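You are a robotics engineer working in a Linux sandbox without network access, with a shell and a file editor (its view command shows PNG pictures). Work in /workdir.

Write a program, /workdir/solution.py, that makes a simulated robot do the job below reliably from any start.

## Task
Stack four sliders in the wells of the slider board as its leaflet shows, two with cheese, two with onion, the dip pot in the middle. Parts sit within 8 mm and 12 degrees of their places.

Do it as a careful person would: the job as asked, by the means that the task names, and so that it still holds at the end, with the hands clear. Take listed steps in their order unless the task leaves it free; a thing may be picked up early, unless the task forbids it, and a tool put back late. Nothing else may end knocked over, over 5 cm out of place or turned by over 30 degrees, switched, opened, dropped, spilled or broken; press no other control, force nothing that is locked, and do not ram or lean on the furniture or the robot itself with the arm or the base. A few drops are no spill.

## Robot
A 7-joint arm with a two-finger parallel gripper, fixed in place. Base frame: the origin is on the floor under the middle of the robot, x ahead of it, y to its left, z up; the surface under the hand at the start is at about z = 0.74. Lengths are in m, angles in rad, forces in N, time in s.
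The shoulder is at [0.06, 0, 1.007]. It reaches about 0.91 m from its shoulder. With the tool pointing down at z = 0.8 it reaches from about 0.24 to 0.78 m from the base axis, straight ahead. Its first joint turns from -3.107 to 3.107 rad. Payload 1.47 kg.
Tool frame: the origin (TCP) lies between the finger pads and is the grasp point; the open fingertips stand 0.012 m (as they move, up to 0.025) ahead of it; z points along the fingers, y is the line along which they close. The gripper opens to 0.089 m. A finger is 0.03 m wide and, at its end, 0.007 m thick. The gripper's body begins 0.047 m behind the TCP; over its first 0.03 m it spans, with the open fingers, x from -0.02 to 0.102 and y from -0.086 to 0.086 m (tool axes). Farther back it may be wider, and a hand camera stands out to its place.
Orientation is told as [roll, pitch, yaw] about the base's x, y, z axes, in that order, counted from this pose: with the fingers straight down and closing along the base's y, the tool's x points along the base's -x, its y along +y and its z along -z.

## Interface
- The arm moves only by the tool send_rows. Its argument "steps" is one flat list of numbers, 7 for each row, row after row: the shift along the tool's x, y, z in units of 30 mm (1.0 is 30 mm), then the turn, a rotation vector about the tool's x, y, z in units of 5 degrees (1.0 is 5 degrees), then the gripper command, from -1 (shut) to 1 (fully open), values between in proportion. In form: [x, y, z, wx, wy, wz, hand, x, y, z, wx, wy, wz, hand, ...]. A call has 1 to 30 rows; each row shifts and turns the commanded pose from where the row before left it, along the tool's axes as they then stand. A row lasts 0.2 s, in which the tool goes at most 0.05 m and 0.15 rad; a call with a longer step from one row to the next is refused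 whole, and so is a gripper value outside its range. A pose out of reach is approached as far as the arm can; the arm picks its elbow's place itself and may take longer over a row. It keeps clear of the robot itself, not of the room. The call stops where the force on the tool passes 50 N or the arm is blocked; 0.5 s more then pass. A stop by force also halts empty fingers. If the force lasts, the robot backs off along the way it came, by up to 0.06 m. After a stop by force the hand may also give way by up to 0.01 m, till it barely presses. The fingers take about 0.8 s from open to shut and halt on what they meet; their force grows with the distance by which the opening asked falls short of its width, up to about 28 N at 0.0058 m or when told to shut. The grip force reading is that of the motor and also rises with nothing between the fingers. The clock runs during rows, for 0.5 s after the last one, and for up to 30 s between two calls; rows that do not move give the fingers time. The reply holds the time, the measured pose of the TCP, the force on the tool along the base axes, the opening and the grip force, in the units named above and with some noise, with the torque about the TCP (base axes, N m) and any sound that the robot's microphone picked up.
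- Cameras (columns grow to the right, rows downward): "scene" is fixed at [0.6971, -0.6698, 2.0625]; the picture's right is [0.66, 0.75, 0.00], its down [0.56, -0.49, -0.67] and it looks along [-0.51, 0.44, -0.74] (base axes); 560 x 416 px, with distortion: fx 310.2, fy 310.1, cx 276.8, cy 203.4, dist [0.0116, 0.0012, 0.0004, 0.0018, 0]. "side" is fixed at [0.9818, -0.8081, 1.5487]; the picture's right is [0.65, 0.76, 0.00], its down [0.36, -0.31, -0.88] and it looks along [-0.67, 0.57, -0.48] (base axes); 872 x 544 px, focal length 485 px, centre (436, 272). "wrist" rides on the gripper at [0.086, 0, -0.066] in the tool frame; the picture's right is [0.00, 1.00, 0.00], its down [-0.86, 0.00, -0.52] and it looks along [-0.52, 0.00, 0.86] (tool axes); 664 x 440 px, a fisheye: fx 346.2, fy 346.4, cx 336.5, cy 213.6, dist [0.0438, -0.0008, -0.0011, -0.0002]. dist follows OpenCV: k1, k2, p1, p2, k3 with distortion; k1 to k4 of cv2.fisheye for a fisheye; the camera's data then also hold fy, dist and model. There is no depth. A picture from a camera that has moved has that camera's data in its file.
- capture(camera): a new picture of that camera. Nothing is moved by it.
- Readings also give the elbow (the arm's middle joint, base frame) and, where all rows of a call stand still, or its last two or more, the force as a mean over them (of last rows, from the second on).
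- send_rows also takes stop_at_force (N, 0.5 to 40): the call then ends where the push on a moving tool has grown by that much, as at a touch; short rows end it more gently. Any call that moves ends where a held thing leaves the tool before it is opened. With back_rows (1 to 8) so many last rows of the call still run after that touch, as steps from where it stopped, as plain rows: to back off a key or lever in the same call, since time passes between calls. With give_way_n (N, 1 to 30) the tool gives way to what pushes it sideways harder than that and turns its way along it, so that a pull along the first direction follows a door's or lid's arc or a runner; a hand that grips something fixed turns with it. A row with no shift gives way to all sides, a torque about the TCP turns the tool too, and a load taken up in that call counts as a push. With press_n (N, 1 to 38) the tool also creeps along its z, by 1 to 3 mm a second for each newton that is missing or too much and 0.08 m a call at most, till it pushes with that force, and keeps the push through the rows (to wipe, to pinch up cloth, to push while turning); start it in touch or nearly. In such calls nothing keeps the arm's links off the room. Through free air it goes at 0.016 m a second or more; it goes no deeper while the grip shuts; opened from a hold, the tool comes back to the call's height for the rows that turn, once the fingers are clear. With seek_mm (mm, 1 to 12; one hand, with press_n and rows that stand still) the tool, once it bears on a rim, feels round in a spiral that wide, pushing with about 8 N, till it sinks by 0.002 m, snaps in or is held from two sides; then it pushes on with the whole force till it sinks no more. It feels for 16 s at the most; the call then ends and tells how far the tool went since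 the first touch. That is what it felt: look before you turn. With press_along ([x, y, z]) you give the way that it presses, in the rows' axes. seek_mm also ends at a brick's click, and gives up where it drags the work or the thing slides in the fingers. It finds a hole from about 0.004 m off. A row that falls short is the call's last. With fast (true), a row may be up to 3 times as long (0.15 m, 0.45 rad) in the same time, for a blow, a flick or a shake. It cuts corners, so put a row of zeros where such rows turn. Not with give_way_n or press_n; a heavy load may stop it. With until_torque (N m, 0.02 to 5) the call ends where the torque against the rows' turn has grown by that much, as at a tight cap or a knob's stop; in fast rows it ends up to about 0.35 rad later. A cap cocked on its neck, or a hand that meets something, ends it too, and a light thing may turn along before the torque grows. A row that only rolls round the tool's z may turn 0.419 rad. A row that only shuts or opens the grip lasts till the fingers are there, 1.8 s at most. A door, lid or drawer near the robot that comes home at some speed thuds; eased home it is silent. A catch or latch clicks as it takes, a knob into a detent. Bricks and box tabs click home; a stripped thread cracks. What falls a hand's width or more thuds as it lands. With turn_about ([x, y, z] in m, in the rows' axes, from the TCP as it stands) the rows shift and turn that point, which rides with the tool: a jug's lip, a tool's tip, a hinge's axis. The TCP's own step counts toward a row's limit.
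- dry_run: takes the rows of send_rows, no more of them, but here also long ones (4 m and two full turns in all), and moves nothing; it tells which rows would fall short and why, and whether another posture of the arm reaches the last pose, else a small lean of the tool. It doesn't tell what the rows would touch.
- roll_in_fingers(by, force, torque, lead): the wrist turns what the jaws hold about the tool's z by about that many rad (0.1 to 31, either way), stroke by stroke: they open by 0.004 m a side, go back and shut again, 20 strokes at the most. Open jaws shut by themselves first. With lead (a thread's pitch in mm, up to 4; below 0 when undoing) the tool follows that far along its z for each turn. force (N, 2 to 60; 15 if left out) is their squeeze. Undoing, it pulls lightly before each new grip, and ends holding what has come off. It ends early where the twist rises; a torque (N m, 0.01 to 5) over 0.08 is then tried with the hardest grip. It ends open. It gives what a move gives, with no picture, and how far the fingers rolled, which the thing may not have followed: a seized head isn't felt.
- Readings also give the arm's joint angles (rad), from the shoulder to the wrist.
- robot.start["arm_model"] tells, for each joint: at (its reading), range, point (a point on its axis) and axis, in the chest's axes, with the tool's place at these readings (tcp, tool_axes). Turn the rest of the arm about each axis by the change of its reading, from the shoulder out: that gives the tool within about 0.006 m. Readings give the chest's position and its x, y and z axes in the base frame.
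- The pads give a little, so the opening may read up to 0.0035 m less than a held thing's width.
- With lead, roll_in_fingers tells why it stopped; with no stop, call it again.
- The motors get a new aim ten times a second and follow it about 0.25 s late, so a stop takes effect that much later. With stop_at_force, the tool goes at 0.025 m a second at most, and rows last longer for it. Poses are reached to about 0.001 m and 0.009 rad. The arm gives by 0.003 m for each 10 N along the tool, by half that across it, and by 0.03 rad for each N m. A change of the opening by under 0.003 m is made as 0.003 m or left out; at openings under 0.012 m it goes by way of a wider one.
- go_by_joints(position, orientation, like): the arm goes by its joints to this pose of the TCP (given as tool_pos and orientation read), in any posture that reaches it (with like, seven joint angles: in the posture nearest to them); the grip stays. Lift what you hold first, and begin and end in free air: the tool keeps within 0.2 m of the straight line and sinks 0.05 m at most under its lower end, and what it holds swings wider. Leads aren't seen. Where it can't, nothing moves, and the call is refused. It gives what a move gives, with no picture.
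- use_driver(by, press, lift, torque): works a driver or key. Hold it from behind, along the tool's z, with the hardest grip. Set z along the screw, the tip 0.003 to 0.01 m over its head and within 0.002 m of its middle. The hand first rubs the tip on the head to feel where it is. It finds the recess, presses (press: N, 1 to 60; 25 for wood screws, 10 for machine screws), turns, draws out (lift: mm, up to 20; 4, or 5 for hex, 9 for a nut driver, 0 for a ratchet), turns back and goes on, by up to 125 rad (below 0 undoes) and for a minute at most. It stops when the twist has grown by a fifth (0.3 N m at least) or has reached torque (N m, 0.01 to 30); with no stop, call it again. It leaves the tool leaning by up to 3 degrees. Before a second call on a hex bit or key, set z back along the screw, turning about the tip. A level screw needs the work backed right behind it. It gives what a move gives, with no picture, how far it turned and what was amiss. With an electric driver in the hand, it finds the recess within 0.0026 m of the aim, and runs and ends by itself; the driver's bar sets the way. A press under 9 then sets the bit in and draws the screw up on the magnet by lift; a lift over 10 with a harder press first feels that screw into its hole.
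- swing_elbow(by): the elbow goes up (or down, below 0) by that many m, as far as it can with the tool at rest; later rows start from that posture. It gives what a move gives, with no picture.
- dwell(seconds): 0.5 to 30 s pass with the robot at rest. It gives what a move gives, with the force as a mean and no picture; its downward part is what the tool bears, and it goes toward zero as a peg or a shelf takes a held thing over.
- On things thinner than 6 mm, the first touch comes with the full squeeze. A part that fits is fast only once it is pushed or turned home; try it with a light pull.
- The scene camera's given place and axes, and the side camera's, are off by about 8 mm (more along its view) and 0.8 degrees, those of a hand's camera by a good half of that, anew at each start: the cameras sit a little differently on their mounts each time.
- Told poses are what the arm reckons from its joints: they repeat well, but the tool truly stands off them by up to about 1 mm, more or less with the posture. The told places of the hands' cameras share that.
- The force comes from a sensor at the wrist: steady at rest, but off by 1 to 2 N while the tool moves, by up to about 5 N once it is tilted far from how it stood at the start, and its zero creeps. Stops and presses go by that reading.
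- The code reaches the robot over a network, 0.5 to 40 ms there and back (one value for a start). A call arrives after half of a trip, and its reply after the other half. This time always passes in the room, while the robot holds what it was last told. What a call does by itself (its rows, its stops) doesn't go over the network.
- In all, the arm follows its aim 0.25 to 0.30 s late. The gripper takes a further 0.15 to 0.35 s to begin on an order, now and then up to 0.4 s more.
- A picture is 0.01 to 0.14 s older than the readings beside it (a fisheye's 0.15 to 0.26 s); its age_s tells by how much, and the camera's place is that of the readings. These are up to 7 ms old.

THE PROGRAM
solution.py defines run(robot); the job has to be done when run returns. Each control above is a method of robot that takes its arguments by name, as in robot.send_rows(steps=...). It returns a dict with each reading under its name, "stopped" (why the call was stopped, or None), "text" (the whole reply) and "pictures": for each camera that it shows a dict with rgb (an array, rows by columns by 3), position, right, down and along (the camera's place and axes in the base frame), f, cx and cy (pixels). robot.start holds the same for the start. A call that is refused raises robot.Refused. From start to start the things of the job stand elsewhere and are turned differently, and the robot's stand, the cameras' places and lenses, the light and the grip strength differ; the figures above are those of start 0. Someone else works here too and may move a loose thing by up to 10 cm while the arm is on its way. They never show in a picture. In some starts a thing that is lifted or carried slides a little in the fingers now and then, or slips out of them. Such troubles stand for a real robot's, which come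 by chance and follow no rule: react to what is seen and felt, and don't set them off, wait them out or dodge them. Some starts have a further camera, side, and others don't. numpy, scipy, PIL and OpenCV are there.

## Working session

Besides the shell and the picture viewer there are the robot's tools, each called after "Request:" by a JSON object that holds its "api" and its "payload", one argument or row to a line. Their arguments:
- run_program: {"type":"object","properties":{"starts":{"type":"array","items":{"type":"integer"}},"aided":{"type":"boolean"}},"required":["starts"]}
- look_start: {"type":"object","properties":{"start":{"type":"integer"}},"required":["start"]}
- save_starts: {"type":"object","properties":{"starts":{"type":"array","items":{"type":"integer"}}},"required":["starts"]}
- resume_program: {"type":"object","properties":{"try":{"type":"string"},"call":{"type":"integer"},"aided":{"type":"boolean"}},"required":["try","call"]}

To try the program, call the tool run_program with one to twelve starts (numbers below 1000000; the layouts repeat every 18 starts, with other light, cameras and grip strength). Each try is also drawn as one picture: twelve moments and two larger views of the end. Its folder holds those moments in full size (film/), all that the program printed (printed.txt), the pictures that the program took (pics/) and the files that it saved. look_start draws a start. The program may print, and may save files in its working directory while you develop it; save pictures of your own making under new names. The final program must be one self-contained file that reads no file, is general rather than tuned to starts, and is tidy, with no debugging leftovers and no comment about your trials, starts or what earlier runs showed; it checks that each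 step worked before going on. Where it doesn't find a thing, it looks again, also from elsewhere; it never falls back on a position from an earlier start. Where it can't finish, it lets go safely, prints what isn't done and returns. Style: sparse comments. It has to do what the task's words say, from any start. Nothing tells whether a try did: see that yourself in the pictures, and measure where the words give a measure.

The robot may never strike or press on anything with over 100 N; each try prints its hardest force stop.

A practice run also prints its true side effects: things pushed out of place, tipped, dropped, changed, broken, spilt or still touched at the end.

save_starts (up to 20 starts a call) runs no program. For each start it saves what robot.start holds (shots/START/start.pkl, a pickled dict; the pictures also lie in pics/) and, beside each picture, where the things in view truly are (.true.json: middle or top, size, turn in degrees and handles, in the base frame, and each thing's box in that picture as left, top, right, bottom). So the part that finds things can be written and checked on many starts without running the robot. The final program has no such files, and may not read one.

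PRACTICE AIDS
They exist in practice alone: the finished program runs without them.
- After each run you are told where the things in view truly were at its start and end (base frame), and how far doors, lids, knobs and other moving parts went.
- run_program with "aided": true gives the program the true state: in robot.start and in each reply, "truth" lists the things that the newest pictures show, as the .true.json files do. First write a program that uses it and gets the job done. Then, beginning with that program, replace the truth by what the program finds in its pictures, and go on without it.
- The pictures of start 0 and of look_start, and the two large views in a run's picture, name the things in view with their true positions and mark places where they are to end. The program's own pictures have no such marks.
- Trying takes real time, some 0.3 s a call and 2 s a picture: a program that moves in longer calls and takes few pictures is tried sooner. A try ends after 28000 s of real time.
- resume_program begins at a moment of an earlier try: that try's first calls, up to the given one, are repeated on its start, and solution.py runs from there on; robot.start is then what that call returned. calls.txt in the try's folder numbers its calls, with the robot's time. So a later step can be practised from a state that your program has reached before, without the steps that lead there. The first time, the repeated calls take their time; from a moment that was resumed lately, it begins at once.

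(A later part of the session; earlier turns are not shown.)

View /workdir/v/a.png

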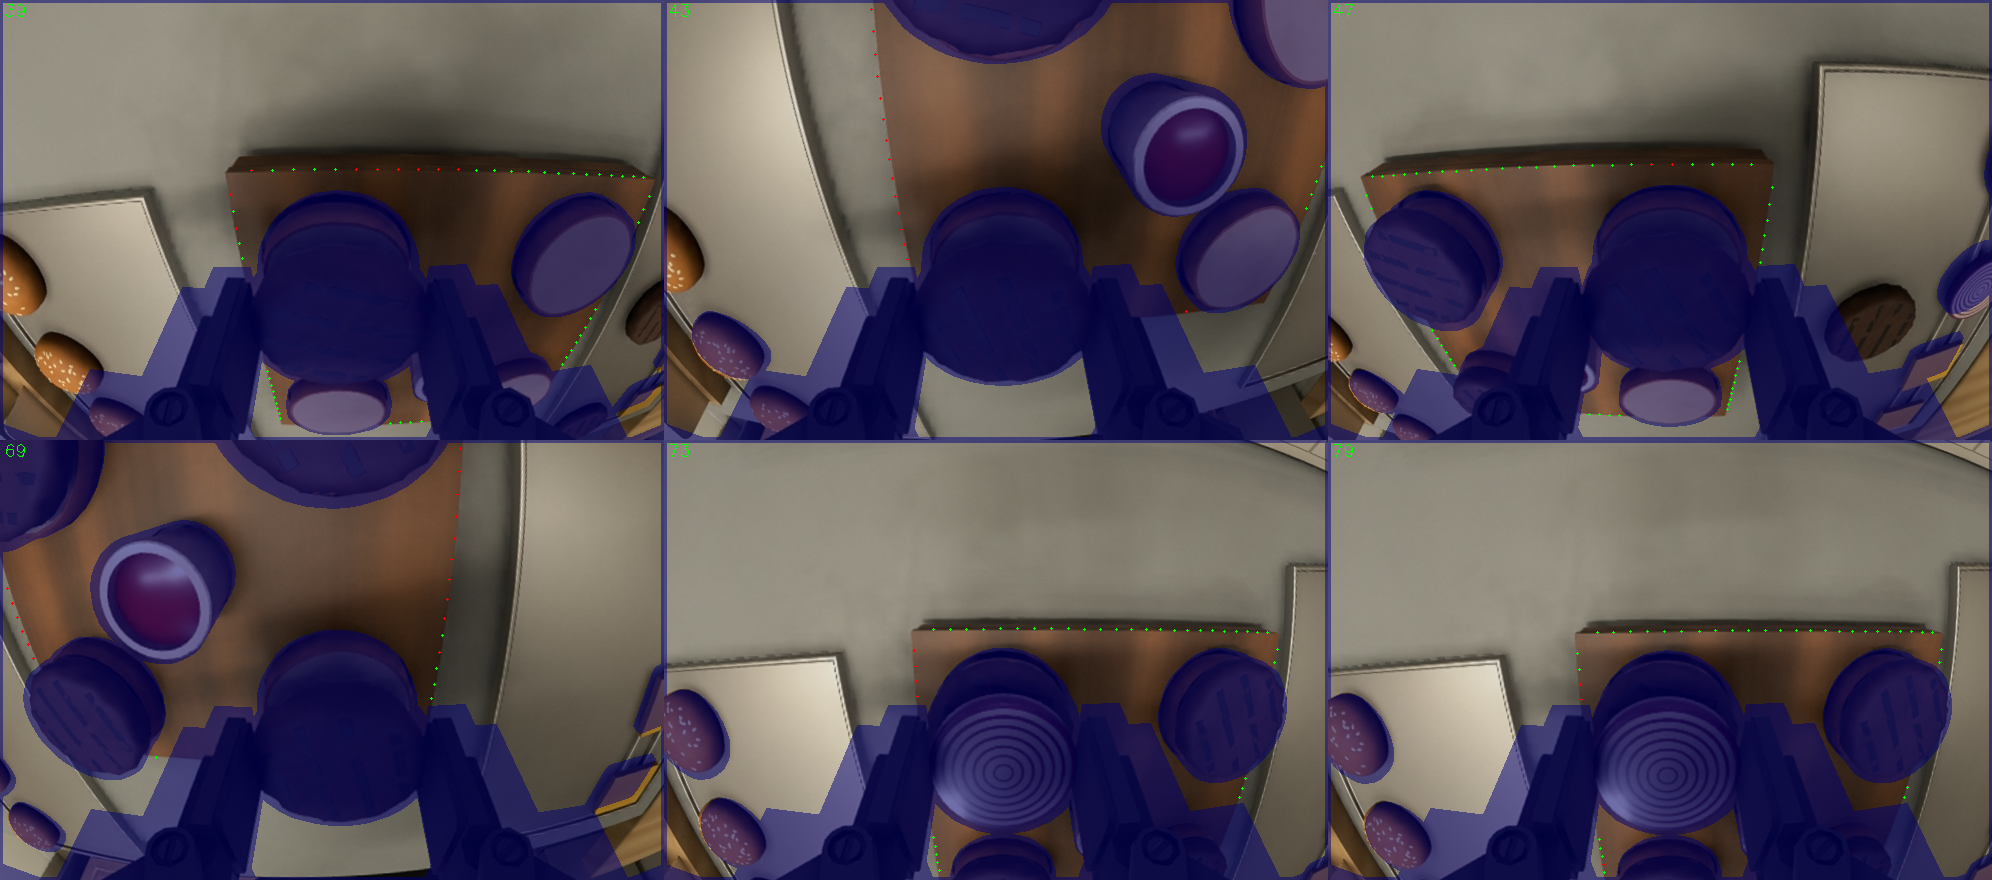

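```bash
cd /workdir && ls && cat build.sh tr.sh && wc -l src/*.py dev.py && cat src/a_vision.py src/b_fit.py
```

```text
base.py
build.sh
cal.pkl
data.py
dev.py
m2.py
m3.py
mos.py
pics
rp.py
runs
shots
solution.py
src
st0.py
st1.py
st2.py
start0
t1.py
t2.py
t3.py
t4.py
t5.py
t6.py
t7.py
tr.sh
v
#!/bin/bash
cd /workdir; cat src/?_*.py > solution.py; [ "$1" = final ] || cat dev.py >> solution.py; python -c "import ast;ast.parse(open('solution.py').read())" && wc -l solution.py
#!/bin/bash
grep -v "^ *[0-9.]*    \." /workdir/runs/$1/trace.txt | cut -c1-170
  114 src/a_vision.py
  185 src/b_fit.py
  128 src/c_find.py
  120 src/d_arm.py
  383 src/e_job.py
   61 dev.py
  991 total
import copy
from collections import Counter

import cv2
import numpy as np
from scipy.spatial.transform import Rotation

TABLE = 0.74
MM = 0.001


def turn(vector):
    return cv2.Rodrigues(np.asarray(vector, float))[0]


def about_z(angle):
    return turn([0, 0, angle])


def unit(angle):
    return np.stack([np.cos(angle), np.sin(angle), 0 * np.asarray(angle)], -1)


def wrap(angle, period=2 * np.pi):
    return (angle + period / 2) % period - period / 2


def yaw_of(rotation):
    return np.arctan2(rotation[1, 0] - rotation[0, 1], rotation[0, 0] + rotation[1, 1])


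def tip_length(opening):
    """How far the fingertips stand ahead of the TCP."""
    return np.sqrt(0.055 ** 2 - (opening / 2 - 0.0089) ** 2) - 0.0297


class Eye:
    """The wrist camera: its mount on the tool and its colour cast."""

    def __init__(self, picture, position, rotation):
        axes = np.array([picture['right'], picture['down'], picture['along']]).T
        self.place = rotation.T @ (picture['position'] - position)
        self.axes = Rotation.from_matrix(rotation.T @ axes).as_matrix()
        self.error = np.zeros(6)


class View:
    """A picture as brightness, redness and yellowness, with the table's grey at (1, 0, 0)."""

    def __init__(self, picture, eye=None, position=None, rotation=None, opening=None, cast=None):
        self.picture, self.eye, self.position, self.rotation = picture, eye, position, rotation
        rgb = np.asarray(picture['rgb'], np.float32)
        grey = cv2.blur(rgb, (5, 5))[::3, ::3].reshape(-1, 3) + 1
        grey = grey[(grey.max(1) < 240) & (grey.min(1) > 50) & (grey.min(1) > 0.75 * grey.max(1))]
        grey = grey if len(grey) > 200 else np.full((1, 3), 130.0)
        self.cast = np.median(grey / grey[:, 1:2], 0) if cast is None else cast
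        r, g, b = np.moveaxis(rgb / (self.cast * np.median(grey[:, 1])).astype(np.float32), -1, 0)
        self.image = cv2.GaussianBlur(np.dstack([(r + g + b) / 3, r - g, g - b]), (0, 0), 0.8)
        self.free = np.ones(rgb.shape[:2], np.uint8)
        self.free[:3] = self.free[-3:] = self.free[:, :3] = self.free[:, -3:] = 0
        if eye is not None:
            self.mask_fingers(opening)

    def camera(self):
        if self.eye is None:
            p = self.picture
            return np.array(p['position']), np.array([p['right'], p['down'], p['along']]).T
        eye = self.eye
        return (self.position + self.rotation @ (eye.place + eye.error[:3]),
                self.rotation @ turn(eye.error[3:]) @ eye.axes)

    def project(self, points):
        place, axes = self.camera()
        p = self.picture
        x, y, z = np.moveaxis((points - place) @ axes, -1, 0)
        r = np.hypot(x, y) + 1e-9
        a = np.arctan2(r, z)
        if self.eye is None:
            a = np.tan(np.minimum(a, 1.4))
        else:
            a = a * np.polyval([*p['dist'][3::-1], 1], np.minimum(a, 1.5) ** 2)
        return np.stack([p['cx'] + p['f'] * a * x / r, p['cy'] + p.get('fy', p['f']) * a * y / r], -1)

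    def mask_fingers(self, opening):
        tip, half = tip_length(opening), opening / 2
        for side in (-1, 1):
            for ys, zs in (((0, 0.012), (tip - 0.01, tip + 0.002)), ((0, 0.019), (tip - 0.05, tip - 0.008)),
                           ((-0.004, 0.034), (tip - 0.07, tip - 0.04)), ((0.01, 0.06), (-0.06, -0.04))):
                box = [[x, side * (half + y), z] for x in (-0.017, 0.017) for y in ys for z in zs]
                self.mask(self.position + np.array(box) @ self.rotation.T)

    def mask(self, points):
        cv2.fillConvexPoly(self.free, cv2.convexHull(np.round(self.project(points)).astype(np.int32)), 0)

    def without(self, things):
        view = copy.copy(self)
        view.free = self.free.copy()
        for thing in things:
            view.mask(thing.world(thing.outline(self, whole=True)[0] * [1.08, 1.08, 1]))
        return view

    def read(self, pixels):
        """The colours at these pixels, and whether they can be seen."""
        flat = np.float32(pixels).reshape(-1, pixels.shape[-2], 2)
        colours = cv2.remap(self.image, flat, None, cv2.INTER_LINEAR, borderMode=cv2.BORDER_REPLICATE)
        seen = cv2.remap(self.free, flat, None, cv2.INTER_NEAREST)
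        return colours.reshape(*pixels.shape[:-1], 3), seen.reshape(pixels.shape[:-1]) > 0

    def plan(self, centre, half, z, step):
        """The picture as seen from above on a level plane: points, colours, seen."""
        ticks = np.arange(-half, half + step / 2, step)
        x, y = np.meshgrid(centre[0] + ticks, centre[1] + ticks)
        points = np.dstack([x, y, np.full_like(x, z)])
        return (points, *self.read(self.project(points)))


# Shapes are (radius, height) profiles in mm; for squares the radius is half the side.
SHAPES = {
    'board': [(90, 17)],
    'pot': [(16.5, 0), (18, 30)],
    'base': [(25, 0), (27.3, 4), (27.9, 11), (27.3, 16)],
    'patty': [(26, 0), (27.7, 3), (28, 11), (26.2, 14)],
    'cheese': [(21.7, 0), (21.8, 5)],
    'onion': [(24.5, 0), (24.8, 7)],
    'top': [(27, 0), (28.1, 3), (28.1, 7), (27.5, 11.5), (25, 16), (20.5, 19.7), (14.5, 22.6), (7, 24.4), (1, 25)],
}
SQUARE = ('board', 'cheese')
# Edges within the outline: radius, height, and how the colour changes outward.
RINGS = {
    'pot': [(14.7, 30, (1, 0, 0)), (17.9, 30, (-1, 0, 0))],
    'base': [(25.8, 16, (-0.7, 0.7, 0))],
    'onion': [(22.9, 7, (-1, 0, 0))],
    'cheese': [(21.8, 5, (0, 0, -1))],
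}
WEIGHTS = np.array([0.5, 1, 1], np.float32)


class Thing:
    """A thing's pose: x, y, z of its foot, its lean about x and y, and its yaw."""

    def __init__(self, kind, foot, yaw=0.0):
        self.kind, self.pose = kind, np.array([*foot, 0, 0, yaw], float)
        self.profile = np.array(SHAPES[kind]) * MM
        self.radius, self.height = self.profile.max(0)
        self.support = 0.0

    def copy(self):
        other = Thing(self.kind, self.foot)
        other.pose, other.support = self.pose.copy(), self.support
        return other

    @property
    def foot(self):
        return self.pose[:3]

    @property
    def top(self):
        return self.foot + [0, 0, self.height]

    @property
    def lean(self):
        return np.hypot(*self.pose[3:5])

    @property
    def rotation(self):
        return turn([*self.pose[3:5], 0]) @ about_z(self.pose[5])

    def moved(self, rotation, pivot, goal):
        """The thing once it is turned about the pivot, and the pivot is taken to the goal."""
        other, rotated = self.copy(), rotation @ self.rotation
        yaw = yaw_of(rotated)
        lean = Rotation.from_matrix(rotated @ about_z(-yaw)).as_rotvec()
        other.pose[:] = *(goal + rotation @ (self.foot - pivot)), *lean[:2], yaw
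        return other

    def world(self, points):
        return self.foot + np.asarray(points) @ self.rotation.T

    def distance(self, points):
        """How far points lie outside the thing, as seen from above."""
        local = (np.asarray(points) - self.foot) @ about_z(self.pose[5])[:, :2]
        if self.kind not in SQUARE:
            return np.linalg.norm(local, axis=-1) - self.radius
        beyond = abs(local) - self.radius
        return np.linalg.norm(np.maximum(beyond, 0), axis=-1) + np.minimum(beyond.max(-1), 0)

    def coincides(self, other):
        apart = other.foot - self.foot
        return self.kind == other.kind and np.hypot(*apart[:2]) < 0.02 and abs(apart[2]) < max(0.6 * self.height, 0.006)

    def outline(self, view, whole=False):
        """Points of the visible edges in the thing's frame, their outward ways and colour changes."""
        camera = (view.camera()[0] - self.foot) @ self.rotation
        if self.kind in SQUARE:
            count = 24 if self.kind == 'board' else 14
            out = np.repeat(unit(np.arange(4) * np.pi / 2), count, 0)
            slide = np.cross([0, 0, 1], out) * np.tile(np.linspace(-0.9, 0.9, count), 4)[:, None] * self.radius
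        else:
            out = unit(np.arange(60) * np.pi / 30)
            slide = 0 * out
        radii, heights = self.profile.T
        reach = (radii - (out @ camera)[:, None]) / np.maximum(camera[2] - heights, 0.01)
        radii, heights = self.profile[reach.argmax(1)].T
        points = [out * radii[:, None] + slide + np.outer(heights, [0, 0, 1])]
        changes = [0 * out]
        for radius, height, change in RINGS.get(self.kind, []):
            points.append((out * radius + [0, 0, height]) * MM + slide)
            changes.append(0 * out + change)
        if self.kind == 'pot' and not whole:
            points, changes = points[1:], changes[1:]
        return np.vstack(points), np.vstack([out] * len(points)), np.vstack(changes)


def edge_strength(view, pixels, normals, changes):
    outer, seen_outer = view.read(pixels + normals)
    inner, seen_inner = view.read(pixels - normals)
    step = outer - inner
    strength = np.where(changes.any(-1), np.maximum((step * changes).sum(-1), 0) * 0.5,
                        np.linalg.norm(step * WEIGHTS, axis=-1))
    return strength, 0.3 + (outer[..., 0] + inner[..., 0]) * 0.35, seen_outer & seen_inner


def edge_lines(thing, view):
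    points, out, changes = thing.outline(view)
    pixels = view.project(thing.world(points))
    along = view.project(thing.world(points + np.cross([0, 0, MM], out))) - pixels
    normals = along[:, ::-1] * [-1, 1] / np.linalg.norm(along, axis=1, keepdims=True)
    return points, pixels, normals, changes


def find_edges(thing, view, width):
    """The edge nearest to each outline point, within so many pixels."""
    points, pixels, normals, changes = edge_lines(thing, view)
    offsets = np.arange(-width, width + 0.1, 0.5)
    strength, light, seen = edge_strength(view, pixels[:, None] + offsets[:, None] * normals[:, None],
                                          normals[:, None], changes[:, None])
    strength /= light.mean(1, keepdims=True)
    left, middle, right = strength[:, :-2], strength[:, 1:-1], strength[:, 2:]
    peaks = (middle >= left) & (middle > right)
    best = (peaks * middle * np.exp(-(offsets[1:-1] / width) ** 2)).argmax(1)
    rows = np.arange(len(best))
    left, middle, right = left[rows, best], middle[rows, best], right[rows, best]
    offset = offsets[1:-1][best] + 0.25 * (left - right) / np.minimum(left - 2 * middle + right, -1e-9)
    seen = seen.all(1)
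    weight = (seen & peaks[rows, best]) * np.clip((middle - 0.02) / 0.05, 0, 1)
    offset = np.where(weight > 0, offset, 0)
    return points, pixels + offset[:, None] * normals, normals, weight, seen


def adjust(things, views, spread, eye=None, widths=(5, 3, 2.5)):
    """Fit the poses, and with an eye its mount too, to the edges; spread is how far each may stray."""
    states = [thing.pose for thing in things] + ([eye.error] if eye else [])
    spread = np.concatenate([np.ravel(spread), [0.01] * 3 + [0.012] * 3 if eye else []])
    prior = np.concatenate(states)
    free = np.flatnonzero(spread)

    def put(values):
        for state, part in zip(states, values.reshape(-1, 6)):
            state[:] = part

    def misses():
        return [((view.project(thing.world(points)) - pixels) * normals).sum(1)
                for thing, view, (points, pixels, normals, _, _) in pairs]

    for width in widths:
        pairs = [(thing, view, find_edges(thing, view, width)) for thing in things for view in views]
        weight = np.concatenate([edges[3] for _, _, edges in pairs])
        values, miss, slopes = np.concatenate(states), np.concatenate(misses()), []
        for index in free:
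            put(values + 1e-5 * (np.arange(len(values)) == index))
            slopes.append((np.concatenate(misses()) - miss) / 1e-5 * spread[index])
        slopes, strayed, step = np.array(slopes).T, (values - prior)[free] / spread[free], np.zeros(len(free))
        for scale in (width / 2, width / 3, 0.7, 0.7):
            weighted = slopes.T * weight * 0.3 / (1 + ((miss + slopes @ step) / scale) ** 2)
            step = -np.linalg.solve(weighted @ slopes + np.eye(len(free)), weighted @ miss + strayed)
        values[free] += step * spread[free]
        put(values)
    for thing in things:
        marks = [(edges[3] * np.exp(-(miss / 2) ** 2), edges[4])
                 for (other, _, edges), miss in zip(pairs, misses()) if other is thing]
        hits, seen = np.concatenate(marks, 1)
        thing.support = hits.sum() / max(seen.sum(), (0.15 if thing.kind == 'board' else 0.5) * len(seen) / len(views))


def slide_onto(thing, view, reach, turns):
    """Shift the thing, within reach, to where its outline lies best on edges."""
    ticks = np.linspace(-reach, reach, 2 * min(int(reach / (0.8 * MM)), 15) + 1)
    shifts = np.stack(np.meshgrid(ticks, ticks), -1).reshape(-1, 2) @ np.eye(3)[:2]
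    start, best = thing.pose.copy(), (-1, None)
    for angle in turns:
        thing.pose[5] = start[5] + angle
        points, _, normals, changes = edge_lines(thing, view)
        pixels = view.project(thing.world(points) + shifts[:, None])
        strength, light, seen = edge_strength(view, pixels, normals, changes)
        scores = np.where(seen, strength / (strength + 0.1 * light), 0.15).mean(1)
        if scores.max() > best[0]:
            best = scores.max(), thing.pose + [*shifts[scores.argmax()], 0, 0, 0]
    thing.pose[:] = best[1]
    return best[0]
```

```bash
cd /workdir && cat src/c_find.py src/d_arm.py
```

```text
# Hue in degrees, saturation and brightness, each from and to.
COLOURS = {
    'board': ((17, 37), (0.2, 0.65), (0.3, 1.1)),
    'pot': ((-15, 14), (0.4, 9), (0.08, 1.1)),
    'base': ((52, 120), (0.14, 0.45), (0.5, 9)),
    'patty': ((8, 34), (0.13, 0.6), (0.1, 0.68)),
    'cheese': ((53, 90), (0.44, 1.2), (0.35, 9)),
    'onion': ((-75, 5), (0.04, 0.5), (0.45, 9)),
    'top': ((32, 52), (0.48, 1.0), (0.28, 1.4)),
}


def coloured(colours, kind):
    light, red, yellow = np.moveaxis(colours, -1, 0)
    values = np.degrees(np.arctan2(yellow, red)), np.hypot(red, yellow) / np.maximum(light, 0.05), light
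    return np.all([(low <= value) & (value <= high) for value, (low, high) in zip(values, COLOURS[kind])], 0)


def face(thing, view):
    """Which shares of the thing's upper face can be seen, and have its colour."""
    x, y = np.meshgrid(*[np.linspace(-0.7, 0.7, 28) * thing.radius] * 2)
    height = thing.height * (0.85 if thing.kind in ('top', 'pot') else 1)
    colours, seen = view.read(view.project(thing.world(np.dstack([x, y, 0 * x + height]))))
    right = coloured(cv2.blur(colours, (5, 5)), thing.kind)
    return seen.mean(), (right & seen).sum() / max(seen.sum(), 1)


def mean_under(kernel, image, seen):
    kernel = np.float32(kernel / kernel.sum())
    share = cv2.filter2D(np.float32(seen), -1, kernel, borderType=cv2.BORDER_CONSTANT)
    total = cv2.filter2D(np.float32(image * seen[..., None]), -1, kernel, borderType=cv2.BORDER_CONSTANT)
    return total / np.maximum(share, 0.05)[..., None], share


def spot_board(view):
    """The best brown square of the board's size within the arm's reach, or None."""
    step, best = 0.005, (0.4, None)
    board = Thing('board', [0, 0, TABLE])
    points, colours, seen = view.plan([0, 0], 0.9, TABLE + board.height, step)
    wood = np.float32(coloured(colours, 'board') & seen)
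    x, y = np.meshgrid(*[np.arange(-31, 32) * step] * 2)
    for yaw in np.radians(np.arange(0, 90, 5)):
        size = np.maximum(abs(x * np.cos(yaw) + y * np.sin(yaw)), abs(y * np.cos(yaw) - x * np.sin(yaw)))
        inside, around = size < board.radius, (size > board.radius) & (size < board.radius + 0.02)
        scores = cv2.filter2D(wood, -1, np.float32(inside / inside.sum() - around / around.sum()))
        if scores.max() > best[0]:
            best = scores.max(), Thing('board', [*points.reshape(-1, 3)[scores.argmax(), :2], TABLE], yaw)
    return best[1]


def spot_parts(view, kinds):
    """Blots of a part's colour and size that stand out from their ground: kind and a point on the line of sight."""
    step = 0.002
    points, colours, seen = view.plan(view.camera()[0], 0.34, TABLE + 0.017, step)
    smooth = cv2.GaussianBlur(colours, (0, 0), 1.2)
    distance = np.hypot(*np.meshgrid(*[np.arange(-22, 23) * step] * 2))
    for kind in kinds:
        radius = Thing(kind, [0, 0, 0]).radius * (0.85 if kind == 'pot' else 1)
        layers = np.dstack([colours, coloured(smooth, kind)])
        inner, share = mean_under(distance < 0.85 * radius, layers, seen)
        outer, _ = mean_under(abs(distance / radius - 1.3) < 0.15, layers, seen)
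        contrast = np.linalg.norm((inner - outer)[..., :3] * WEIGHTS, axis=-1)
        apart = inner[..., 3] - outer[..., 3] > 0.4
        if kind == 'patty':
            apart |= inner[..., 0] < 0.75 * outer[..., 0]
        scores = np.float32((share > 0.8) * (inner[..., 3] > 0.55) * inner[..., 3] * contrast)
        for point in points[apart & (scores > 0.04) & (scores == cv2.dilate(scores, np.ones((15, 15))))]:
            yield kind, point


def freedom(kind, across, height, lean=0.0):
    return [across, across, height, lean, lean, 0.15 * (kind in SQUARE)]


def is_there(thing, views):
    faces = np.array([face(thing, view) for view in views])
    enough = 0.6 if thing.kind in ('base', 'board') else 0.68
    return thing.support > enough and faces[:, 0] @ faces[:, 1] > 0.55 * max(faces[:, 0].sum(), 0.1)


def follow(thing, view, reach, height=0.003, lean=0.0):
    """The thing as this view shows it, if it is within reach of where it is expected."""
    thing = thing.copy()
    slide_onto(thing, view, reach, np.radians([-10, -5, 0, 5, 10]) if thing.kind == 'cheese' else [0])
    adjust([thing], [view], freedom(thing.kind, 0.003, height, lean))
    return thing if is_there(thing, [view]) else None


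def settle_pose(thing, views, height, widths=(5, 3, 2.5)):
    """Fit a part to several views; it is taken to lie level unless it clearly leans."""
    leaning = thing.copy()
    adjust([leaning], views, freedom(thing.kind, 0.005, height, 0.15), widths=(8, 6, *widths))
    thing.pose[3:5] = 0
    adjust([thing], views, freedom(thing.kind, 0.005, height), widths=widths)
    return leaning if leaning.lean > 0.08 and leaning.support > thing.support + 0.06 else thing


def find_parts(views, kinds, board):
    found = []
    blots = [(view, *blot) for view in views for blot in spot_parts(view, kinds)]
    for view, kind, point in sorted(blots, key=lambda blot: np.linalg.norm(blot[2] - blot[0].camera()[0])):
        camera, guesses = view.camera()[0], []
        pixel = view.project(point)
        if any(other.kind == kind and np.linalg.norm(view.project(other.top) - pixel) < 15 for other in found):
            continue
        for level in (0.004, 0.015, 0.028, 0.042, 0.055) if board.distance(point) < 0.05 else (0.004, 0.015):
            thing = Thing(kind, [0, 0, TABLE + level])
            share = (camera[2] - thing.foot[2] - 0.7 * thing.height) / (camera[2] - point[2])
            thing.foot[:2] = (camera + share * (point - camera))[:2]
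            score = slide_onto(thing, view, 0.009, np.radians(np.arange(0, 90, 7.5)) if kind == 'cheese' else [0])
            if score > 0.4 and face(thing, view)[1] > 0.5:
                guesses.append((score, thing))
        fits = []
        for _, thing in sorted(guesses, key=lambda guess: -guess[0])[:3]:
            showing = [other for other in views if face(thing, other)[0] > 0.8
                       and np.linalg.norm((other.camera()[0] - thing.foot)[:2]) < 0.3]
            showing = sorted(showing, key=lambda other: np.linalg.norm(other.camera()[0] - thing.foot))[:3]
            if showing:
                thing = settle_pose(thing, showing, 0.008, (6, 4, 3, 2.5))
                if is_there(thing, showing) and thing.foot[2] > TABLE - 0.006:
                    fits.append(thing)
        if fits:
            thing = max(fits, key=lambda fit: fit.support)
            if not any(thing.coincides(other) for other in found):
                found.append(thing)
    return found


SHOULDER = np.array([0.06, 0, 1.007])
FLIP = np.diag([1.0, -1, -1])
UP = np.array([0, 0, 1.0])
WIDEST = 0.0887
TRAVEL = TABLE + 0.14


class Setback(Exception):
    pass


def azimuth(point):
    return np.arctan2(point[1] - SHOULDER[1], point[0] - SHOULDER[0])


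def facing(heading, tilt):
    """The tool with its camera toward the heading and its fingers leaning that way by tilt."""
    return about_z(heading) @ FLIP @ turn([0, tilt, 0])


def twist_of(position, rotation):
    return wrap(yaw_of(rotation @ FLIP) - azimuth(position))


def within_reach(position, rotation):
    wrist = position - 0.247 * rotation[:, 2] - SHOULDER
    along = wrist @ rotation[:, 2]
    return np.hypot(along, np.sqrt(wrist @ wrist - along ** 2) - 0.076) < 0.635


class Arm:
    def __init__(self, robot):
        self.robot, self.hand = robot, 1.0
        self.note(robot.start)
        self.aim, self.aim_axes = self.position, self.rotation

    def note(self, reply):
        self.position = np.array(reply['tool_pos'], float)
        self.rotation = Rotation.from_euler('xyz', reply['orientation']).as_matrix() @ np.diag([-1.0, 1, -1])
        self.width, self.squeeze = reply['grip_width'], reply['gripper_force']
        return reply.get('stopped')

    def send(self, rows, **options):
        for first in range(0, len(rows), 30):
            steps = [float(value) for row in rows[first:first + 30] for value in row]
            try:
                stopped = self.note(self.robot.send_rows(steps=steps, **options))
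            except self.robot.Refused as refusal:
                return str(refusal)
            if stopped:
                return stopped

    def wait(self, seconds=0.5):
        self.note(self.robot.dwell(seconds=seconds))

    def move(self, position, rotation=None, step=0.04, touch=None):
        """Go straight to a pose, never turning the wrist through its end stop. Tells why it stopped, if so."""
        rotation = self.aim_axes if rotation is None else rotation
        shift = position - self.aim
        spin = (wrap(azimuth(position) - azimuth(self.aim))
                + twist_of(position, rotation) - twist_of(self.aim, self.aim_axes))
        rest = Rotation.from_matrix(about_z(-spin) @ rotation @ self.aim_axes.T).as_rotvec()
        count = int(max(np.linalg.norm(shift) / step, (abs(spin) + np.linalg.norm(rest)) / 0.135)) + 1
        rows, axes = [], self.aim_axes
        for share in np.arange(1, count + 1) / count:
            following = about_z(spin * share) @ turn(rest * share) @ self.aim_axes
            angles = Rotation.from_matrix(axes.T @ following).as_rotvec()
            rows.append([*axes.T @ shift / count / 0.03, *np.degrees(angles) / 5, self.hand])
            axes = following
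        stopped = self.send(rows, **({'stop_at_force': touch} if touch else {}))
        # The joints move in steps, so a reading tells only roughly where the arm now aims.
        trust = 1 if stopped or np.linalg.norm(self.position - position) > 0.004 else 0.5
        self.aim = position + trust * (self.position - position)
        self.aim_axes = turn(trust * Rotation.from_matrix(self.rotation @ rotation.T).as_rotvec()) @ rotation
        return stopped

    def go(self, position, rotation=None, **options):
        stopped = self.move(position, rotation, **options)
        if stopped or np.linalg.norm(self.position - position) > 0.008:
            raise Setback(f'the arm was held up ({stopped})')

    def rise(self, height=TRAVEL):
        if self.position[2] < height - 0.005:
            self.go(np.array([*self.position[:2], height]), step=0.025)

    def travel(self, position, rotation):
        """Go over the things on the table, and round the robot's own column."""
        self.rise()
        while abs(wrap(azimuth(position) - azimuth(self.position))) > 1.2:
            swing = about_z(0.8 * np.sign(wrap(azimuth(position) - azimuth(self.position))))
            self.go(SHOULDER + swing @ (self.position - SHOULDER), swing @ self.rotation)
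        self.go(np.array([*position[:2], max(position[2], TRAVEL)]), rotation)

    def open_to(self, width):
        self.hand = min(2 * width / WIDEST - 1, 1)

    def release(self, width):
        self.open_to(width)
        self.send([[0] * 6 + [self.hand]])
        for _ in range(6):
            self.wait()
            if self.width > min(width, WIDEST) - 0.003:
                return
        raise Setback('the fingers did not open')

    def close(self, width):
        """Close gently and wait till the grip is steady."""
        hands = np.linspace(self.hand, 2 * width / WIDEST - 1, 5)[1:]
        self.hand = hands[-1]
        self.send([[0] * 6 + [hand] for hand in hands])
        steady = 0
        for _ in range(14):
            width, squeeze = self.width, self.squeeze
            self.wait()
            calm = abs(self.width - width) < 0.0007 and abs(self.squeeze - squeeze) < 2 and self.squeeze < 8
            steady = steady + 1 if calm else 0
            if steady >= (2 if self.squeeze > 1.5 else 4):
                return
```

```bash
cd /workdir && cat src/e_job.py
```

```text
ORDER = ('pot', 'base', 'patty', 'onion', 'cheese', 'top')
NAMES = dict(pot='dip pot', base='bun base', patty='patty', onion='onion', cheese='cheese', top='bun top')
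# Wells count (away from the robot, to the left) from the middle of the board.
RECIPE = {
    (0, 0): ('pot',),
    (1, 1): ('base', 'patty', 'onion', 'top'),
    (1, -1): ('base', 'patty', 'onion', 'top'),
    (-1, 1): ('base', 'patty', 'cheese', 'top'),
    (-1, -1): ('base', 'patty', 'cheese', 'top'),
}
WELL_PITCH, WELL_FLOOR = 0.052, 0.012
# The opening to ask for, the opening that it gives on the part, and the fingertips' height over its foot.
GRIPS = {
    'pot': (0.0322, 0.035, 0.012),
    'base': (0.053, 0.0548, 0.006),
    'patty': (0.0525, 0.0544, 0.003),
    'onion': (0.046, 0.0477, -0.0015),
    'cheese': (0.042, 0.0437, -0.001),
    'top': (0.053, 0.0548, 0.002),
}
PLAY = 0.014
HAND_CORNERS = np.array([[0.105, 0.03, -0.047], [0.105, -0.03, -0.047], [0.02, 0.086, -0.047], [0.02, -0.086, -0.047]])


class Job:
    def __init__(self, robot):
        self.robot, self.arm = robot, Arm(robot)
        self.eye = Eye(robot.start['pictures']['wrist'], self.arm.position, self.arm.rotation)
        self.cast = self.board = self.held = self.origin = None
        self.levels = dict.fromkeys(RECIPE, 0)
        self.loose, self.blocked, self.tries = [], [], Counter()

    def look(self):
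        self.arm.wait()
        picture = self.robot.capture(camera='wrist')['pictures']['wrist']
        return View(picture, self.eye, self.arm.position, self.arm.rotation, self.arm.width, self.cast)

    def look_at(self, point, distance, twist=0.0):
        heading = azimuth(point)
        tilt = np.interp(np.hypot(*(point - SHOULDER)[:2]), [0.3, 0.55], [0, 0.48]) * np.cos(twist)
        for outward in np.arange(0, 0.7, 0.04):
            rotation = turn(-outward * unit(heading + np.pi / 2)) @ facing(heading + twist, tilt)
            position = point - rotation @ (self.eye.place + distance * self.eye.axes[:, 2])
            position[2] = max(position[2], TRAVEL)
            if within_reach(position, rotation):
                break
        else:
            return None
        if np.hypot(*(position - SHOULDER)[:2]) < 0.22:
            position[:2] = (SHOULDER + 0.22 * unit(heading))[:2]
        self.arm.open_to(WIDEST)
        self.arm.travel(position, rotation)
        return self.look()

    def looks(self, points, distance, twists=(0.0,)):
        views = [self.look_at(point, distance, twist) for point in points for twist in twists]
        return [view for view in views if view]

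    def seat(self, well, level):
        height = WELL_FLOOR + sum(Thing(kind, [0, 0, 0]).height for kind in RECIPE[well][:level])
        foot = self.board.world([*np.multiply(well, WELL_PITCH), height])
        return Thing(RECIPE[well][level], foot, self.board.pose[5])

    def placed(self):
        return [self.seat(well, level) for well in RECIPE for level in range(self.levels[well])]

    def missing(self):
        return [(kind, well) for kind in ORDER for well in RECIPE if kind in RECIPE[well][self.levels[well]:]]

    def find_board(self):
        """Find the board, first where the room's camera suggests, and calibrate the wrist camera on it."""
        hint = spot_board(View(self.robot.capture(camera='scene')['pictures']['scene']))
        points = [] if hint is None else [hint.foot]
        points += [[0, 0, TABLE] + 0.55 * unit(azimuth(self.arm.position) + a) for a in (0, -0.7, 0.7, -1.4, 1.4)]
        for point in points:
            view = self.look_at(point, 0.38)
            board = view and spot_board(view)
            if not board:
                continue
            self.cast = view.cast
            heading = azimuth(board.foot) if self.board is None else self.board.pose[5]
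            board.pose[5] = heading + wrap(board.pose[5] - heading, np.pi / 2)
            self.board = board
            views = self.looks([board.top], 0.33) + self.looks([board.top], 0.235, (1.5, 0, -1.5))
            views = [view.without(self.placed()) for view in views]
            if not views:
                continue
            error = self.eye.error.copy()
            adjust([board], views, freedom('board', 0.02, 0.003), self.eye, (25, 15, 8, 5, 3, 2.5))
            if is_there(board, views):
                return
            self.eye.error[:] = error
        self.board = None
        raise Setback('the board was not found')

    def check_board(self, view, hidden=()):
        board = follow(self.board, view.without([*self.placed(), *self.loose, *hidden]), 0.004, height=0)
        if board:
            self.board = board
        return board

    def take_stock(self, views):
        kinds = [kind for kind in ORDER if any(kind == other for other, _ in self.missing())]
        taken = self.placed() + [Thing('patty', self.seat(well, 0).foot) for well in RECIPE if not self.levels[well]]
        found = [part for part in find_parts(views, kinds, self.board) if not any(map(part.coincides, taken))]
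        self.loose = [part for part in self.loose if not any(map(part.coincides, found))] + found

    def survey(self, wide=False):
        spots = [(0.05, -0.24), (0.07, 0), (0.05, 0.22), (-0.16, 0.22), (-0.18, 0), (-0.16, -0.24)]
        if wide:
            spots = [(-0.2, -0.42), (-0.05, -0.36), (0.12, -0.36), (0.16, -0.12), (0.16, 0.12), (0.12, 0.34),
                     (-0.05, 0.32), (-0.2, 0.36), (-0.22, 0.12), (-0.05, 0.1), (-0.05, -0.12), (-0.22, -0.14)]
        self.take_stock(self.looks([self.board.world([*spot, 0]) for spot in spots], 0.3 if wide else 0.35))

    def look_around(self, point):
        points = [[*point[:2], TABLE + 0.02] + side * unit(azimuth(point) + np.pi / 2) for side in (-0.06, 0.06)]
        self.take_stock(self.looks(points, 0.28))

    def supply(self, kind):
        for search in (None, self.survey, lambda: self.survey(wide=True)):
            if search:
                search()
            parts = [part for part in self.loose if part.kind == kind]
            if parts:
                return parts
        return []

    def clears_leaflet(self, point, position, rotation):
        """The leaflet leans back behind the board; allow for it standing right behind anything that lies farther."""
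        ahead = unit(self.board.pose[5])
        wall = max(0.125, (point - self.board.foot) @ ahead + 0.05)
        corners = position + HAND_CORNERS @ rotation.T - self.board.foot
        return (corners @ ahead - 0.577 * corners[:, 2]).max() < wall - 0.02

    def grip_offset(self, part, rotation):
        """From a part's foot to the TCP: the pads meet it near their lower corner."""
        _, width, height = GRIPS[part.kind]
        tip = tip_length(width)
        offset = -rotation @ [-min(0.006, 0.02 * rotation[2, 0]), 0, tip - 0.004]
        height = max(height, self.board.foot[2] + 0.0007 - part.foot[2])
        offset[2] = height - (rotation @ [-0.015, 0, tip])[2]
        return offset

    def finger_gap(self, part, heading):
        side = part.radius + PLAY / 2
        spots = np.array([[x, sign * (side + y), z] for x in (-0.015, 0, 0.015) for sign in (-1, 1)
                          for y, z in ((0, 0), (0.008, 0), (0.015, 0.01), (0.03, 0.04))])
        spots = part.foot + [0, 0, GRIPS[part.kind][2]] + spots @ about_z(heading).T
        others = [other for other in (self.board, *self.placed(), *self.loose)
                  if not part.coincides(other) and other.top[2] > part.foot[2] + 0.003]
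        return min([np.maximum(other.distance(spots), spots[:, 2] - other.top[2]).min() for other in others] + [1])

    def plan_grip(self, part, seat):
        """The tool's rotation with the most room, the least twist and the least tilt."""
        radial, options = azimuth(part.foot), []
        headings = radial + np.radians(np.arange(-90, 91, 7.5))
        if part.kind == 'cheese':
            headings = radial + wrap(part.pose[5] - radial + np.array([0, np.pi / 2]), np.pi)
        for heading in headings:
            for tilt in np.radians(np.arange(0, 38, 2)):
                rotation, final = facing(heading, tilt), facing(seat.pose[5], tilt)
                poses = [(thing.foot, thing.foot + self.grip_offset(thing, axes), axes)
                         for thing, axes in ((part, rotation), (seat, final))]
                if all(within_reach(np.array([*position[:2], TRAVEL]), axes) and within_reach(position, axes)
                       and self.clears_leaflet(point, position, axes) for point, position, axes in poses):
                    cost = 0.5 * abs(heading - radial) + 2 * tilt + 400 * max(0.006 - self.finger_gap(part, heading), 0)
                    cost += 8 * abs(part.pose[3:5] @ unit(heading)[:2])
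                    cost += sum(1.5 * np.cos(heading - failed) ** 4 for place, failed in self.blocked
                                if np.linalg.norm(place - part.foot) < 0.01)
                    options.append((cost, rotation))
                    break
        if not options:
            raise Setback(f'the {NAMES[part.kind]} is out of reach')
        return min(options, key=lambda option: option[0])[1]

    def holding(self, kind):
        for _ in range(3):
            if self.arm.squeeze > 1 and abs(self.arm.width - GRIPS[kind][1]) < 0.0035:
                return True
            self.arm.wait()
        return False

    def pick(self, part, seat):
        arm, name = self.arm, NAMES[part.kind]
        rotation = self.plan_grip(part, seat)
        arm.open_to(2 * part.radius + PLAY)
        arm.travel(part.foot + self.grip_offset(part, rotation), rotation)
        views = []
        for reach in (0.012, 0.005):
            views.append(self.look())
            seen = follow(part, views[-1], reach)
            if seen is None:
                raise Setback(f'the {name} is no longer where it was seen')
            part = settle_pose(seen, views, 0.004)
            if part.kind == 'cheese':
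                rotation = about_z(wrap(part.pose[5] - yaw_of(rotation @ FLIP), np.pi / 2)) @ rotation
            position = part.foot + self.grip_offset(part, rotation)
            above = position + UP * (part.height + 0.008 - GRIPS[part.kind][2])
            if len(views) == 1:
                self.blocked.append((part.foot, yaw_of(rotation @ FLIP)))
                arm.go(above, rotation, step=0.005, touch=4)
        if np.linalg.norm(arm.position - above) > 0.0015:
            arm.go(above, rotation)
        if arm.move(position, rotation, step=0.003, touch=3.5) and arm.position[2] > position[2] + 0.003:
            raise Setback(f'the fingers met something beside the {name}')
        arm.close(GRIPS[part.kind][0])
        if not self.holding(part.kind):
            raise Setback(f'the {name} was not gripped')
        self.blocked.pop()
        self.origin = arm.position, arm.rotation
        self.keep(part)

    def keep(self, part):
        self.held = part, self.arm.position, self.arm.rotation

    def in_hand(self, position=None, rotation=None):
        """The held part's pose with the tool as it stands, or at another pose."""
        part, pivot, axes = self.held
        if position is None:
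            position, rotation = self.arm.position, self.arm.rotation
        return part.moved(rotation @ axes.T, pivot, position)

    def bring(self, foot, rotation, **options):
        """Take the held part's foot to a point. Tells whether a touch stopped it."""
        part = self.held[0]
        for _ in range(3):
            position = foot - self.in_hand(np.zeros(3), rotation).foot
            stopped = self.arm.move(position, rotation, **options)
            if not self.holding(part.kind):
                raise Setback(f'the {NAMES[part.kind]} slipped out of the fingers')
            if not stopped and np.linalg.norm(self.arm.position - position) < 0.008:
                return False
            if stopped and options.get('touch') and 'left the tool' not in stopped:
                return True
            if 'left the tool' not in (stopped or ''):
                break
        raise Setback(f'the arm was held up ({stopped})')

    def upright(self, seat):
        """The tool's rotation that holds the part level and square with the board."""
        part = self.in_hand()
        rotation = self.arm.rotation
        if part.lean > 0.04:
            rotation = turn([*-part.pose[3:5], 0]) @ rotation
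        spin = seat.pose[5] - yaw_of(rotation @ FLIP)
        if part.kind == 'cheese':
            spin += wrap(seat.pose[5] - part.pose[5] - spin, np.pi / 2)
        return about_z(spin) @ rotation

    def carry(self, goal, rotation):
        part = self.in_hand()
        path = np.linspace(part.foot, goal, 30)
        below = [other.top[2] for other in (self.board, *self.placed(), *self.loose)
                 if other.distance(path).min() < 0.06]
        height = max(part.foot[2], goal[2], *below) + 0.016 + part.radius * part.lean
        self.bring(np.array([*part.foot[:2], height]), self.arm.rotation, step=0.015)
        self.bring(np.array([*goal[:2], height]), rotation, step=0.025)

    def measure_hold(self):
        """See how the part sits in the fingers, and that the board is still there."""
        view, part = self.look(), self.in_hand()
        guesses = [part.moved(np.eye(3), part.foot, part.foot - sag * UP) for sag in (0, 0.003, 0.006)]
        for guess in guesses:
            adjust([guess], [view], freedom(part.kind, 0.002, 0.003, 0.04), widths=(8, 5, 3, 2.5))
        best = max(guesses, key=lambda guess: guess.support)
        if best.support > 0.45:
            self.keep(best)
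        if not self.check_board(view, [self.in_hand()]):
            raise Setback('the board is no longer where it was seen')

    def place(self, well):
        level = self.levels[well]
        seat = self.seat(well, level)
        self.carry(seat.foot, self.upright(seat))
        self.bring(seat.foot + 0.014 * UP, self.arm.rotation, step=0.004, touch=3)
        for nudge in ((0, 0), (0, 0), (1, 0), (-1, 0), (0, 1), (0, -1)):
            self.measure_hold()
            seat = self.seat(well, level)
            foot, rotation = seat.foot + seat.rotation[:, :2] @ nudge * 0.0015, self.upright(seat)
            self.bring(foot + 0.0075 * UP, rotation, step=0.003, touch=3)
            self.bring(foot - 0.006 * UP, rotation, step=0.001, touch=2.5)
            if level > 0 or self.in_hand().foot[2] < foot[2] + 0.003:
                break
            self.bring(self.in_hand().foot + 0.008 * UP, rotation, step=0.004)
        else:
            raise Setback(f'the {NAMES[seat.kind]} does not go into its well')
        if self.in_hand().foot[2] > foot[2] + 0.008:
            raise Setback(f'something lies where the {NAMES[seat.kind]} belongs')
        self.let_go()
        self.levels[well] += 1

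    def let_go(self):
        self.arm.release(2 * self.held[0].radius + PLAY)
        self.held = None
        self.arm.rise()

    def make_safe(self):
        """Put back what is held and lift the hand. Tells where to look for the part."""
        arm = self.arm
        if self.held and self.holding(self.held[0].kind):
            try:
                foot = self.in_hand(*self.origin).foot
                self.carry(foot, self.origin[1])
            except Setback:
                pass
            arm.move(arm.position - UP * (self.in_hand().foot[2] - TABLE + 0.005), step=0.002, touch=2.5)
            self.let_go()
        elif arm.squeeze > 0.8:
            arm.release(arm.width + 0.01)
        self.held = None
        point = arm.position + 0.02 * arm.rotation[:, 2]
        arm.rise()
        return point

    def sits(self, well, view):
        level = self.levels[well] - 1
        seat = self.seat(well, level)
        part = follow(seat, view, 0.006, height=0.001, lean=0.03)
        slack = 1 if self.tries[well, level] < 3 else 1.8
        return (part and np.linalg.norm(part.foot - seat.foot) < 0.0035 * slack and part.lean < 0.09 * slack
                and abs(part.pose[5] - seat.pose[5]) < 0.09 * slack)

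    def inspect(self):
        """Check the board and the uppermost part in each well; what is out of place counts as loose again."""
        view = self.look_at(self.board.top, 0.25)
        if not (view and self.check_board(view)):
            self.find_board()
            view = self.look_at(self.board.top, 0.25)
        for well in RECIPE:
            if self.levels[well] and not self.sits(well, view):
                point = self.seat(well, self.levels[well] - 1).top
                if not any(self.sits(well, other) for other in self.looks([point], 0.2, (0, 1.0))):
                    self.levels[well] -= 1
                    self.look_around(point)

    def work(self):
        self.find_board()
        self.survey()
        while self.missing():
            kind = self.missing()[0][0]
            parts = self.supply(kind)
            if not parts:
                raise Setback(f'no {NAMES[kind]} was found')
            pairs = [(np.linalg.norm((part.foot - self.seat(well, self.levels[well]).foot)[:2]), well, part)
                     for other, well in self.missing() if other == kind for part in parts]
            gap, well, part = min(pairs, key=lambda pair: pair[0])
            if gap > 0.04:
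                nearest = {well: (gap, well, part) for gap, well, part in sorted(pairs, key=lambda pair: -pair[0])}
                _, well, part = max(nearest.values(), key=lambda pair: pair[0])
            self.tries[well, self.levels[well]] += 1
            if self.tries[well, self.levels[well]] > 10:
                raise Setback(f'a {NAMES[kind]} could not be placed')
            self.loose.remove(part)
            try:
                self.pick(part, self.seat(well, self.levels[well]))
                self.place(well)
            except Setback as setback:
                print(f'Trying again: {setback}.')
                self.look_around(self.make_safe())
                if not self.check_board(self.look_at(self.board.top, 0.25)):
                    self.find_board()
                continue
            self.inspect()


def run(robot):
    job = Job(robot)
    try:
        job.work()
        job.arm.rise(TRAVEL + 0.06)
    except Setback as setback:
        print(f'Stopping: {setback}.')
        try:
            job.make_safe()
        except Setback as further:
            print(f'The hand may not be clear: {further}.')
    missing = Counter(NAMES[kind] for kind, _ in job.missing())
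    if missing:
        print('Not done:', ', '.join(f'{count} x {name}' for name, count in missing.items()))
    else:
        print('Done: four sliders and the dip pot are on the board.')
```

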